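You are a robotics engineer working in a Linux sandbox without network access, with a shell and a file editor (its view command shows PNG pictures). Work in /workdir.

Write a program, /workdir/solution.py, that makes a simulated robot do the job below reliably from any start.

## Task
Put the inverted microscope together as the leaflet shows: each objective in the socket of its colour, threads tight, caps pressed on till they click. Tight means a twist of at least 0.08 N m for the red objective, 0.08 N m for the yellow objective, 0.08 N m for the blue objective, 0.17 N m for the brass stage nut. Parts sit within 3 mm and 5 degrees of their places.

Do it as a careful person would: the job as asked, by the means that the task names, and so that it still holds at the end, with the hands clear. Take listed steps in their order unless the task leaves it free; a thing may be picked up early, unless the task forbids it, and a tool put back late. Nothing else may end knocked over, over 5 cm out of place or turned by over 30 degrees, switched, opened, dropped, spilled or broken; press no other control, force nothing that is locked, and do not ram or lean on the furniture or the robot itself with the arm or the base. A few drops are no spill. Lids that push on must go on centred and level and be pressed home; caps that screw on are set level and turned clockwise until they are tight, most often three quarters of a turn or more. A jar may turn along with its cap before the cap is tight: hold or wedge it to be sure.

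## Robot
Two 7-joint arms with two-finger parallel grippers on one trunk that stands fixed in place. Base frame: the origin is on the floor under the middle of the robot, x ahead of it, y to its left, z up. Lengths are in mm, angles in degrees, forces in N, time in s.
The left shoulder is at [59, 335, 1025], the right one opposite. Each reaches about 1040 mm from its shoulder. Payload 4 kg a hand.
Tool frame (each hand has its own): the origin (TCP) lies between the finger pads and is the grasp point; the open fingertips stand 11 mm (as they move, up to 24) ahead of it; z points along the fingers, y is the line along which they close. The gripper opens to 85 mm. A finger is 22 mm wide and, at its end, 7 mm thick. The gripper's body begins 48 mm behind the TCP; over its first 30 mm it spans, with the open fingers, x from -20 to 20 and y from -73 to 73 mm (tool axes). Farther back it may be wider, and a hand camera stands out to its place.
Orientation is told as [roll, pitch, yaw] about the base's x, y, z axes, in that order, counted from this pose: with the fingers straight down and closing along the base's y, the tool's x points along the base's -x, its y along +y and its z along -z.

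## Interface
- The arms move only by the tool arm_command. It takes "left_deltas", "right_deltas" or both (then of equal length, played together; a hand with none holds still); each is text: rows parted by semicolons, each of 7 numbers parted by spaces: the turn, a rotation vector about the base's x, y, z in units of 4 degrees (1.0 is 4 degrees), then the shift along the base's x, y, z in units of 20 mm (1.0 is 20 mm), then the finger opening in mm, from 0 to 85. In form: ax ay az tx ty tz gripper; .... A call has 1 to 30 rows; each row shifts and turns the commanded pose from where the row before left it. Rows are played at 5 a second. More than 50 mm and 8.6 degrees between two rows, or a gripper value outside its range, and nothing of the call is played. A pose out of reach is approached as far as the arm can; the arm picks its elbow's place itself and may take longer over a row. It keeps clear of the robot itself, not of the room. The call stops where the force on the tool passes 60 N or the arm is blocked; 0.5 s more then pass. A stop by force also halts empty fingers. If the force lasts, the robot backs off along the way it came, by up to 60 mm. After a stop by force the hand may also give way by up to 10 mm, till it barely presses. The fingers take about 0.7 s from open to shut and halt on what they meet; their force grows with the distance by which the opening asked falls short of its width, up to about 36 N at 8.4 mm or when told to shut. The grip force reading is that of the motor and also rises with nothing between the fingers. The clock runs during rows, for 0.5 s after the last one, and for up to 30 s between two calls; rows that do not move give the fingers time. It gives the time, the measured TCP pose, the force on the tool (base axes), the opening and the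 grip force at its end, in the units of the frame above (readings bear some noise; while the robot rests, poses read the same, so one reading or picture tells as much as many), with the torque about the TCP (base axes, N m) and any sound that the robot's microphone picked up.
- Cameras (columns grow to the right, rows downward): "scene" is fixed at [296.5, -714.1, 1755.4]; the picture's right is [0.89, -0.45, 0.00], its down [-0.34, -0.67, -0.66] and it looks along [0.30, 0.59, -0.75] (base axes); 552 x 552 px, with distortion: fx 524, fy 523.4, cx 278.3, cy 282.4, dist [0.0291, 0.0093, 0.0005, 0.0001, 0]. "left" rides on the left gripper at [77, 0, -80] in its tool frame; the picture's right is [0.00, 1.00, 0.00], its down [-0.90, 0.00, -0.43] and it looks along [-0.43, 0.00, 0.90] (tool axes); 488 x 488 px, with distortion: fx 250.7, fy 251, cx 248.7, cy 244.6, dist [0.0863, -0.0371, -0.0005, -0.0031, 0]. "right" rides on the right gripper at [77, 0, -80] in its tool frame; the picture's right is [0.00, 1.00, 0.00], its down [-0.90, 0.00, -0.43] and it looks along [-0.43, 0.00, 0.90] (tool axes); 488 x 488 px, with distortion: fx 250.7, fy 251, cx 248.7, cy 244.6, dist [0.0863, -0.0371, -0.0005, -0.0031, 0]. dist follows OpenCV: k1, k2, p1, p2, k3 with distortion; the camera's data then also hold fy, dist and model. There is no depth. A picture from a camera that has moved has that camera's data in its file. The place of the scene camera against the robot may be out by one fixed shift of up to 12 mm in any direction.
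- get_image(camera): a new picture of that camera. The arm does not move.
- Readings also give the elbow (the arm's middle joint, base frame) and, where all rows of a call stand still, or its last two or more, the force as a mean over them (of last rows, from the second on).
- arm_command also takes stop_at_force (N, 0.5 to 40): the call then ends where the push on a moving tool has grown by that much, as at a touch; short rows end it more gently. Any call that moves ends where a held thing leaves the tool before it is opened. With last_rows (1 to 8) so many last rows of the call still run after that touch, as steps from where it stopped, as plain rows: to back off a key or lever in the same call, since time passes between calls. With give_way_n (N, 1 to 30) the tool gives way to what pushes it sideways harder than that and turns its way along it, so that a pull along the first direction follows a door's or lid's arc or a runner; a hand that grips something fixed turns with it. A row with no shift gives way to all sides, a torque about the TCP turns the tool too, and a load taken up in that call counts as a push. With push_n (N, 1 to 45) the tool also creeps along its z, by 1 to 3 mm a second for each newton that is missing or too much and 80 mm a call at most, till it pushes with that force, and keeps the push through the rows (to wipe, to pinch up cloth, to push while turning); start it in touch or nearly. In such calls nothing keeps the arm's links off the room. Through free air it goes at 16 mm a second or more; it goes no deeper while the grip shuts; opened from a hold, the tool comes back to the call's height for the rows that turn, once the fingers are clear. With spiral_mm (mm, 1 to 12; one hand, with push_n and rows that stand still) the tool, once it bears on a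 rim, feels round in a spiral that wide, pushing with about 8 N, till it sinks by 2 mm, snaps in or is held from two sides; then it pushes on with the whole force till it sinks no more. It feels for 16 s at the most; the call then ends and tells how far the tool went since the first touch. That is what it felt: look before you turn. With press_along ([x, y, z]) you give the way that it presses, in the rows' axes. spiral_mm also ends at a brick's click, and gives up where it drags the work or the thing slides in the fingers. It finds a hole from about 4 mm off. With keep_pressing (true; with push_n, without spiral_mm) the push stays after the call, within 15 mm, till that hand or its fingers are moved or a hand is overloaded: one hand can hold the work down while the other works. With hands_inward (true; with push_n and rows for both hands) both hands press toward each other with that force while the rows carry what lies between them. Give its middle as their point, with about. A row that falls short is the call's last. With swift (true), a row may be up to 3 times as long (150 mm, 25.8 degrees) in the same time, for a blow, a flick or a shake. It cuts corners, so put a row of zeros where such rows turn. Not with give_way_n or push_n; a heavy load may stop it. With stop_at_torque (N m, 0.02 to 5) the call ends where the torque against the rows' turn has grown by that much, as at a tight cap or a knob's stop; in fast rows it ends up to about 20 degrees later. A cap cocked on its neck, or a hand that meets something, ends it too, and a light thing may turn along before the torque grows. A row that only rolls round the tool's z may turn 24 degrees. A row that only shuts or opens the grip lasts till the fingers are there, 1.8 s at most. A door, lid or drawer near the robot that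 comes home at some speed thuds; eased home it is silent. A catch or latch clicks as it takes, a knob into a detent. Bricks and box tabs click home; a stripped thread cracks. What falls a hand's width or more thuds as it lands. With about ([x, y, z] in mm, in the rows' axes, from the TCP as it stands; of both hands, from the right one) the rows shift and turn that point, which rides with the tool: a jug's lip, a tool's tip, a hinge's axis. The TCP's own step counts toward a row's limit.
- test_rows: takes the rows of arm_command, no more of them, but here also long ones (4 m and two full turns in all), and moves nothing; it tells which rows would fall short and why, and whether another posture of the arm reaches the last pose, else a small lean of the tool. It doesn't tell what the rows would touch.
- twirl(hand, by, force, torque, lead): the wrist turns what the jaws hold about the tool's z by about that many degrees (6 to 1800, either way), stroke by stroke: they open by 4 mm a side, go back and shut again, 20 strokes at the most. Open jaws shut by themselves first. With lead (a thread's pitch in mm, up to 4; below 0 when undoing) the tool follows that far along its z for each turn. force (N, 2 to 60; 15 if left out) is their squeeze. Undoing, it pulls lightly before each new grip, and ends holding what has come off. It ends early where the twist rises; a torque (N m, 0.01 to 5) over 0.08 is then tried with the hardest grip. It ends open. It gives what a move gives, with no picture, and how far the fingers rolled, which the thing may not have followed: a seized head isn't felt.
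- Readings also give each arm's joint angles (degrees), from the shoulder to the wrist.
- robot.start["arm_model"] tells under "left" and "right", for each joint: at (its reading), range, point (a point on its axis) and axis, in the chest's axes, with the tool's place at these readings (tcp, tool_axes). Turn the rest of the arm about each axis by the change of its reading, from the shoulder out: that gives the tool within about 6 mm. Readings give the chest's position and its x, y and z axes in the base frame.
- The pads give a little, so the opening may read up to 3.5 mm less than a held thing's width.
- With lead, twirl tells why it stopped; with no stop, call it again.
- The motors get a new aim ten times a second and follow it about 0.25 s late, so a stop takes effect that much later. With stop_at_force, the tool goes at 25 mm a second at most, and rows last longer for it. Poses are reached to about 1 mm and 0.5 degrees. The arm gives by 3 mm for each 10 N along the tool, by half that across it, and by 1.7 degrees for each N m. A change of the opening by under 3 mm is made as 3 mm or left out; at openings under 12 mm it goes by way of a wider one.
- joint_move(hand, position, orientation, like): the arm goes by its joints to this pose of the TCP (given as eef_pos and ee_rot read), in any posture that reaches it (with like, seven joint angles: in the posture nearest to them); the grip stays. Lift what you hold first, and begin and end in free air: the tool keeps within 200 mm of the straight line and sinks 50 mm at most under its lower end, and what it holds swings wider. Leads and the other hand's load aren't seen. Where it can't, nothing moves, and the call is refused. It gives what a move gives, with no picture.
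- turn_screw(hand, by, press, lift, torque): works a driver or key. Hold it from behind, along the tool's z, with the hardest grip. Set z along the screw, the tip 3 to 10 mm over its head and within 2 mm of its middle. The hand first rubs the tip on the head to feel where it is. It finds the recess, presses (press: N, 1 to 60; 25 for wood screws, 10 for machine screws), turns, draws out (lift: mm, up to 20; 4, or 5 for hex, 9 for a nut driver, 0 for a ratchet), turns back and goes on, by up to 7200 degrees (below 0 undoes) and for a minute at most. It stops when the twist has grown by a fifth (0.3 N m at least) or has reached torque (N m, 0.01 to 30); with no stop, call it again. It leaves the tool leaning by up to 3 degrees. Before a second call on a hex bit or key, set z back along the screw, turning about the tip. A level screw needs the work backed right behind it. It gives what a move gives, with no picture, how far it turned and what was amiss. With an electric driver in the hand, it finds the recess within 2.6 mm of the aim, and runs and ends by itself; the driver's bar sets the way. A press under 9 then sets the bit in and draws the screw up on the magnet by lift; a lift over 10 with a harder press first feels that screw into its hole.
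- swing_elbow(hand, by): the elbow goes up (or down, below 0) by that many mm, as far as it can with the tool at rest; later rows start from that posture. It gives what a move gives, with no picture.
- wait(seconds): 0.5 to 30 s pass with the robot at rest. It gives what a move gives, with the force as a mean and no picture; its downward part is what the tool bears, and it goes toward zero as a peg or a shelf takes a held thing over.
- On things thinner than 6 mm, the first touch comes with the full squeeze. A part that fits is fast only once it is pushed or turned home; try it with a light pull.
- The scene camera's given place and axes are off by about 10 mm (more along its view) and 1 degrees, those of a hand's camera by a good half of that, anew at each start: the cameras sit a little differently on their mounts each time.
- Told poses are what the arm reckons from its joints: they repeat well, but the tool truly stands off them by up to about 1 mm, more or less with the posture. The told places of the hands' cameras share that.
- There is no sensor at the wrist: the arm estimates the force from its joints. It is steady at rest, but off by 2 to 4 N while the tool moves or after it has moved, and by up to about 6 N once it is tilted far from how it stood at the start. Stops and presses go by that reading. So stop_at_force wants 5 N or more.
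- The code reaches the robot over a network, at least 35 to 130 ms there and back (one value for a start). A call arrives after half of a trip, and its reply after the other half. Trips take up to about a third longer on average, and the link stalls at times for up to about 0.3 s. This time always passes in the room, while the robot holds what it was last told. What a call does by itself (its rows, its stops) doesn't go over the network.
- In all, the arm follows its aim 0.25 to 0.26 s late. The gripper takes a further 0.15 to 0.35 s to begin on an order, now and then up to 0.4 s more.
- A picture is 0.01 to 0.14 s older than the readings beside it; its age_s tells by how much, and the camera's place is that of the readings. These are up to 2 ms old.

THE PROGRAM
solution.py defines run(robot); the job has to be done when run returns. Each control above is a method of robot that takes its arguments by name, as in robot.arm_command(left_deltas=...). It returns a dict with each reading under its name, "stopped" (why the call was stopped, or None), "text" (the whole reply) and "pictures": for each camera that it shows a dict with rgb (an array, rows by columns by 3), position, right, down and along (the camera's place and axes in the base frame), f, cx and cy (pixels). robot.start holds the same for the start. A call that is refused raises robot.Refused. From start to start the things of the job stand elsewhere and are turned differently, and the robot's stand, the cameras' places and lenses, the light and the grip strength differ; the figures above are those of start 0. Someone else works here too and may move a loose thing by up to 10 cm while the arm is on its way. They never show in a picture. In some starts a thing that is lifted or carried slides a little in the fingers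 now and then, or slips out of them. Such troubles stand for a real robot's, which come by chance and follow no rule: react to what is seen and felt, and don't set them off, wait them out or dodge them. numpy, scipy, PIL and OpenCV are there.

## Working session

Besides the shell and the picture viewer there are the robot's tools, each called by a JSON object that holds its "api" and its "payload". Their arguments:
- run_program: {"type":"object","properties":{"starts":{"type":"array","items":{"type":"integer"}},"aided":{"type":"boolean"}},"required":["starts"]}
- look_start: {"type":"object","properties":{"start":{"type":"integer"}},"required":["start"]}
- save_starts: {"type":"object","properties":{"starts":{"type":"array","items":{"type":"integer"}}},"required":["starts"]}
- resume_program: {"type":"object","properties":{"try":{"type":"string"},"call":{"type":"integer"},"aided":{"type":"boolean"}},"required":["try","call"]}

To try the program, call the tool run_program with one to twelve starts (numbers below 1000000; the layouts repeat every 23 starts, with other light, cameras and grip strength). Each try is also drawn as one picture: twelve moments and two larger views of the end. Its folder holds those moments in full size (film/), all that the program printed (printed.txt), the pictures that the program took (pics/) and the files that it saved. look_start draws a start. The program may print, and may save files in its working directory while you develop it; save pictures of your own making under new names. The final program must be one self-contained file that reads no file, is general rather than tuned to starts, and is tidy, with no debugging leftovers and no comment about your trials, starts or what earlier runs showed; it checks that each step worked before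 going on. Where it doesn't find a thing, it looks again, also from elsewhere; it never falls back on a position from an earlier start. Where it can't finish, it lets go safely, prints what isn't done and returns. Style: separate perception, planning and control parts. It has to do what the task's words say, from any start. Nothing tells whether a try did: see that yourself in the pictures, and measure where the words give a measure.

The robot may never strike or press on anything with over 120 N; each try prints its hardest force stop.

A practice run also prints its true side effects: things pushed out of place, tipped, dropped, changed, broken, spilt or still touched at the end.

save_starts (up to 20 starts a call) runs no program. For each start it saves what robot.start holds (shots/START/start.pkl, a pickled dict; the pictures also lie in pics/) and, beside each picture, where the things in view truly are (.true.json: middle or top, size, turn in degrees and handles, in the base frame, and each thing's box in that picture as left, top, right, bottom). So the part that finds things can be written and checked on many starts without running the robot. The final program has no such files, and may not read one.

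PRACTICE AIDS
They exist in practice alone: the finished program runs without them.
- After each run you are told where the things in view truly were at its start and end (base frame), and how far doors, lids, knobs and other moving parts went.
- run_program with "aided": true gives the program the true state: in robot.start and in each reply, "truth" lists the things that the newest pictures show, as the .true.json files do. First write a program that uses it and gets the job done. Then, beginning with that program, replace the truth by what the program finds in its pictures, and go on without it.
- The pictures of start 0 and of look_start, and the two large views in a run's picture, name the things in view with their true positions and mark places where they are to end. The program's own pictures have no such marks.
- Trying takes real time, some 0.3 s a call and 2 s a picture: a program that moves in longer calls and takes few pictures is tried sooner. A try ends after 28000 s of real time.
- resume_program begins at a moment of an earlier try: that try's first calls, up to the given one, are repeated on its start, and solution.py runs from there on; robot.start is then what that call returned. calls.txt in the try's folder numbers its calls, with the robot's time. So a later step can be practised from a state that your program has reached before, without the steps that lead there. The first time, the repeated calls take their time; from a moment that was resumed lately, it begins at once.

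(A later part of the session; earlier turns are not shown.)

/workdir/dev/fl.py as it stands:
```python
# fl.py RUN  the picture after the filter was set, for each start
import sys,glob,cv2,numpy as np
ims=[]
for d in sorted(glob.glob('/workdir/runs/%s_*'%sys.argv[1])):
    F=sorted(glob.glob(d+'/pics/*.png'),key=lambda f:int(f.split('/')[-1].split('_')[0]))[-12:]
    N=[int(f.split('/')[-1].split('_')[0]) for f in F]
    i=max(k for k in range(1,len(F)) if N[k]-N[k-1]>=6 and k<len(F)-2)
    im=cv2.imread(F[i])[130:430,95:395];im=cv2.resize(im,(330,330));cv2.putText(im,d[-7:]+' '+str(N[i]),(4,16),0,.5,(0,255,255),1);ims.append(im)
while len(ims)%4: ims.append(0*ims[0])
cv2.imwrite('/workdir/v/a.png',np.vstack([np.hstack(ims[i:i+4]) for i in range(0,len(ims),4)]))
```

```bash
cd /workdir; python dev/fl.py 038; python - <<'E'
import cv2,glob,numpy as np
ims=[]
for d in sorted(glob.glob('runs/03[78]_*')):
    calls=[int(l.split()[0]) for l in open(d+'/calls.txt') if 'get_image' in l]
    F=sorted((f for f in glob.glob(d+'/pics/*.png') if '/000_' not in f),key=lambda f:int(f.split('/')[-1].split('_')[0]))
    i=[k for k in range(1,len(calls)) if calls[k]-calls[k-1]>24][2]
    im=cv2.resize(cv2.imread(F[i])[150:330,150:330],(264,264),interpolation=cv2.INTER_CUBIC);im=(255*(im/255.)**.7).astype('uint8');cv2.putText(im,d.split('_')[-1],(4,16),0,.5,(0,255,0),2);ims.append(im)
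ims.append(0*ims[0]);cv2.imwrite('v/b.png',np.vstack([np.hstack(ims[i:i+5]) for i in (0,5,10)]))
a=cv2.imread('v/a.png');e=np.hstack([cv2.imread(sorted(glob.glob(f'runs/038_start{s}/film/*.png'))[-1]) for s in (96,100)])
cv2.imwrite('v/a.png',np.vstack([a,cv2.resize(e,(1320,412))]))
E
md5sum solution.py runs/037_start20/solution.py runs/038_start96/solution.py; grep -nE "open\(|pickle|truth|note\(|imwrite" solution.py; cat runs/03[78]_*/printed.txt | grep -c "left the tool"; grep -l "left the tool" runs/03[78]_*/printed.txt | wc -l
```

```text
1d7afa44f40a72cb4773958bb7c19362  solution.py
1d7afa44f40a72cb4773958bb7c19362  runs/037_start20/solution.py
1d7afa44f40a72cb4773958bb7c19362  runs/038_start96/solution.py
12
6
```

View /workdir/v/b.png

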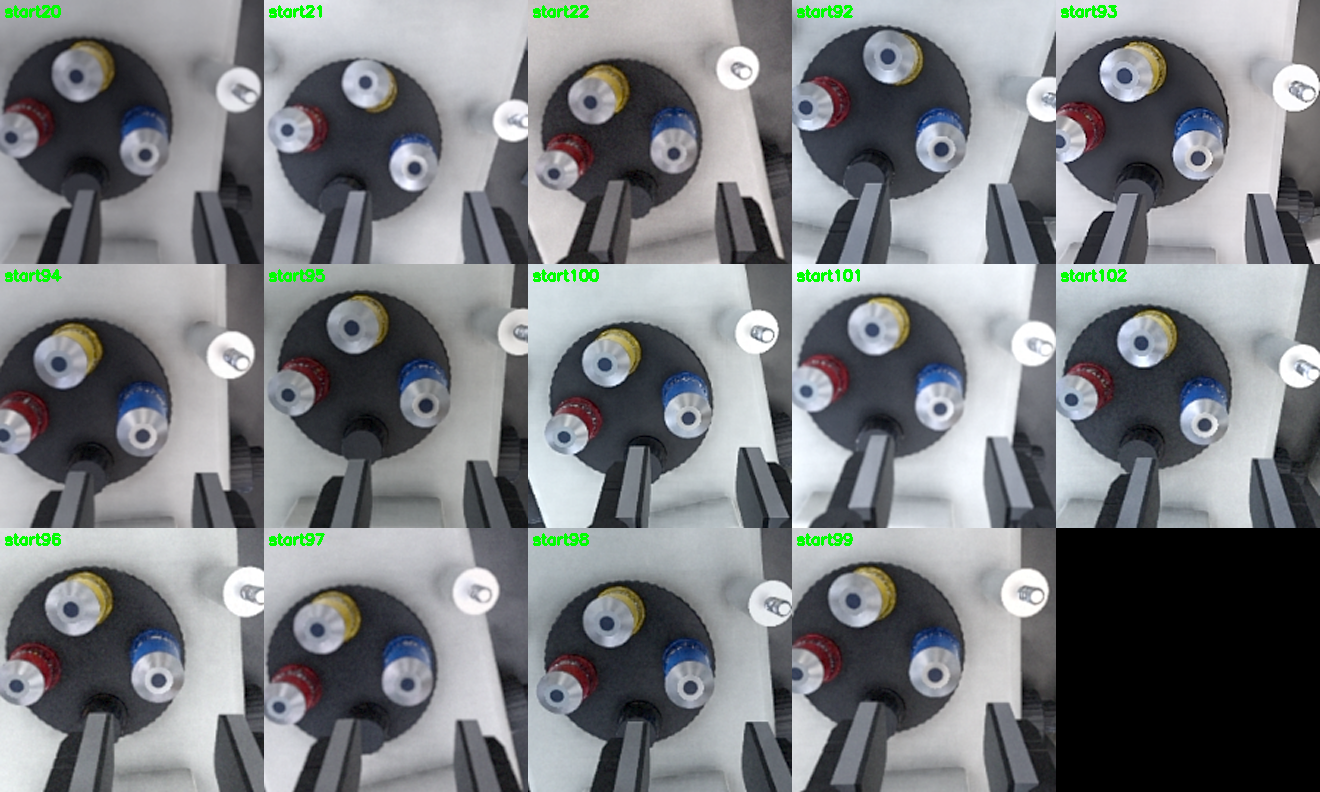

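View /workdir/v/a.png

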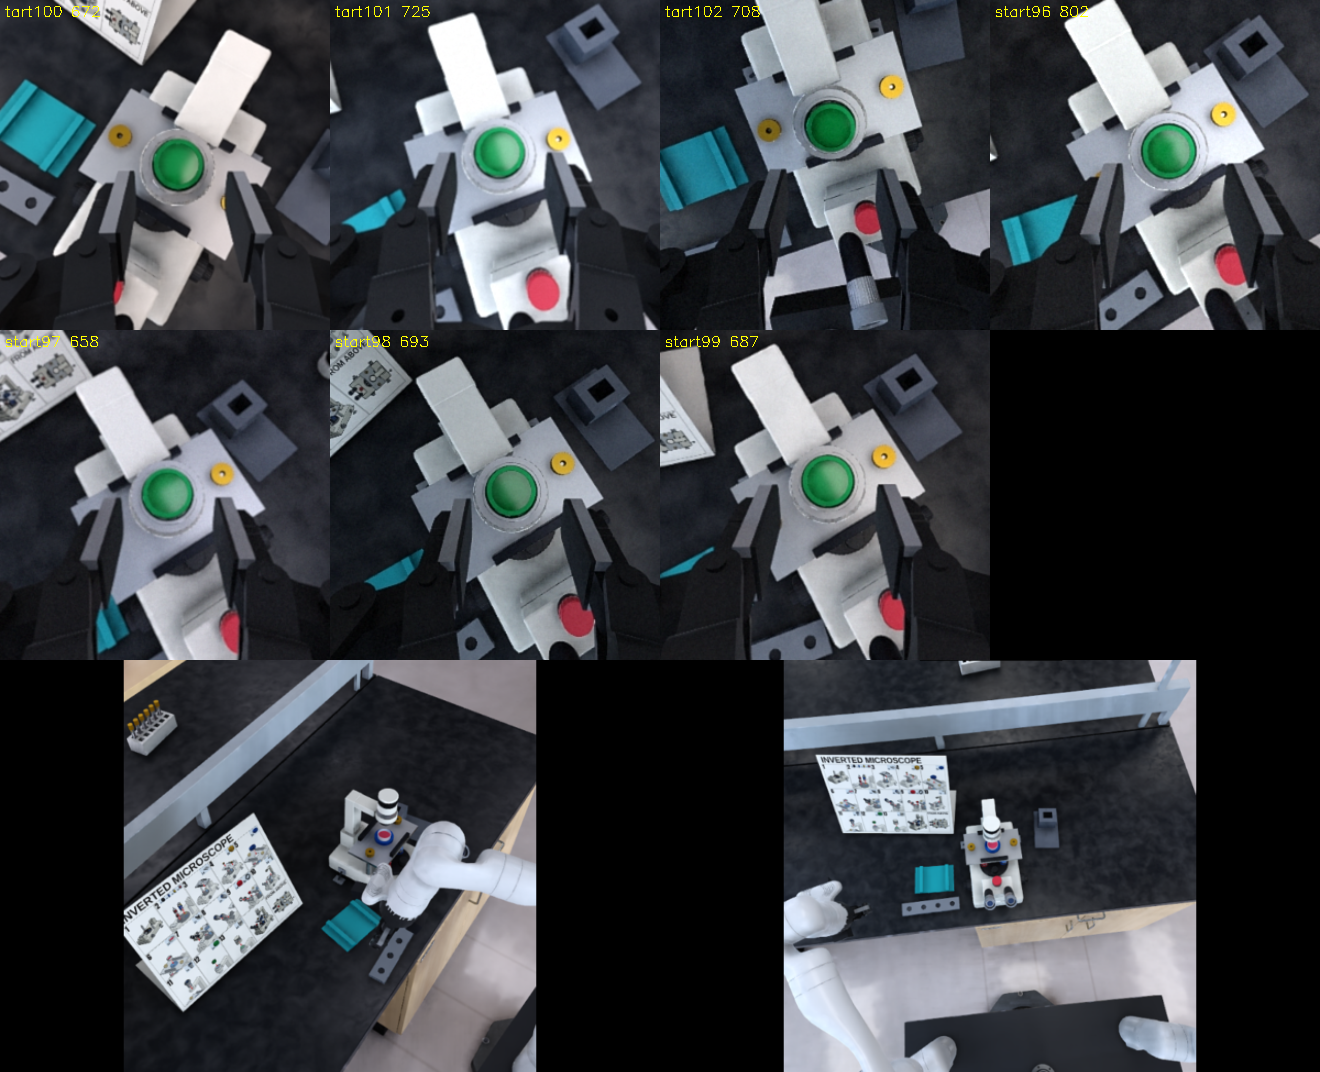

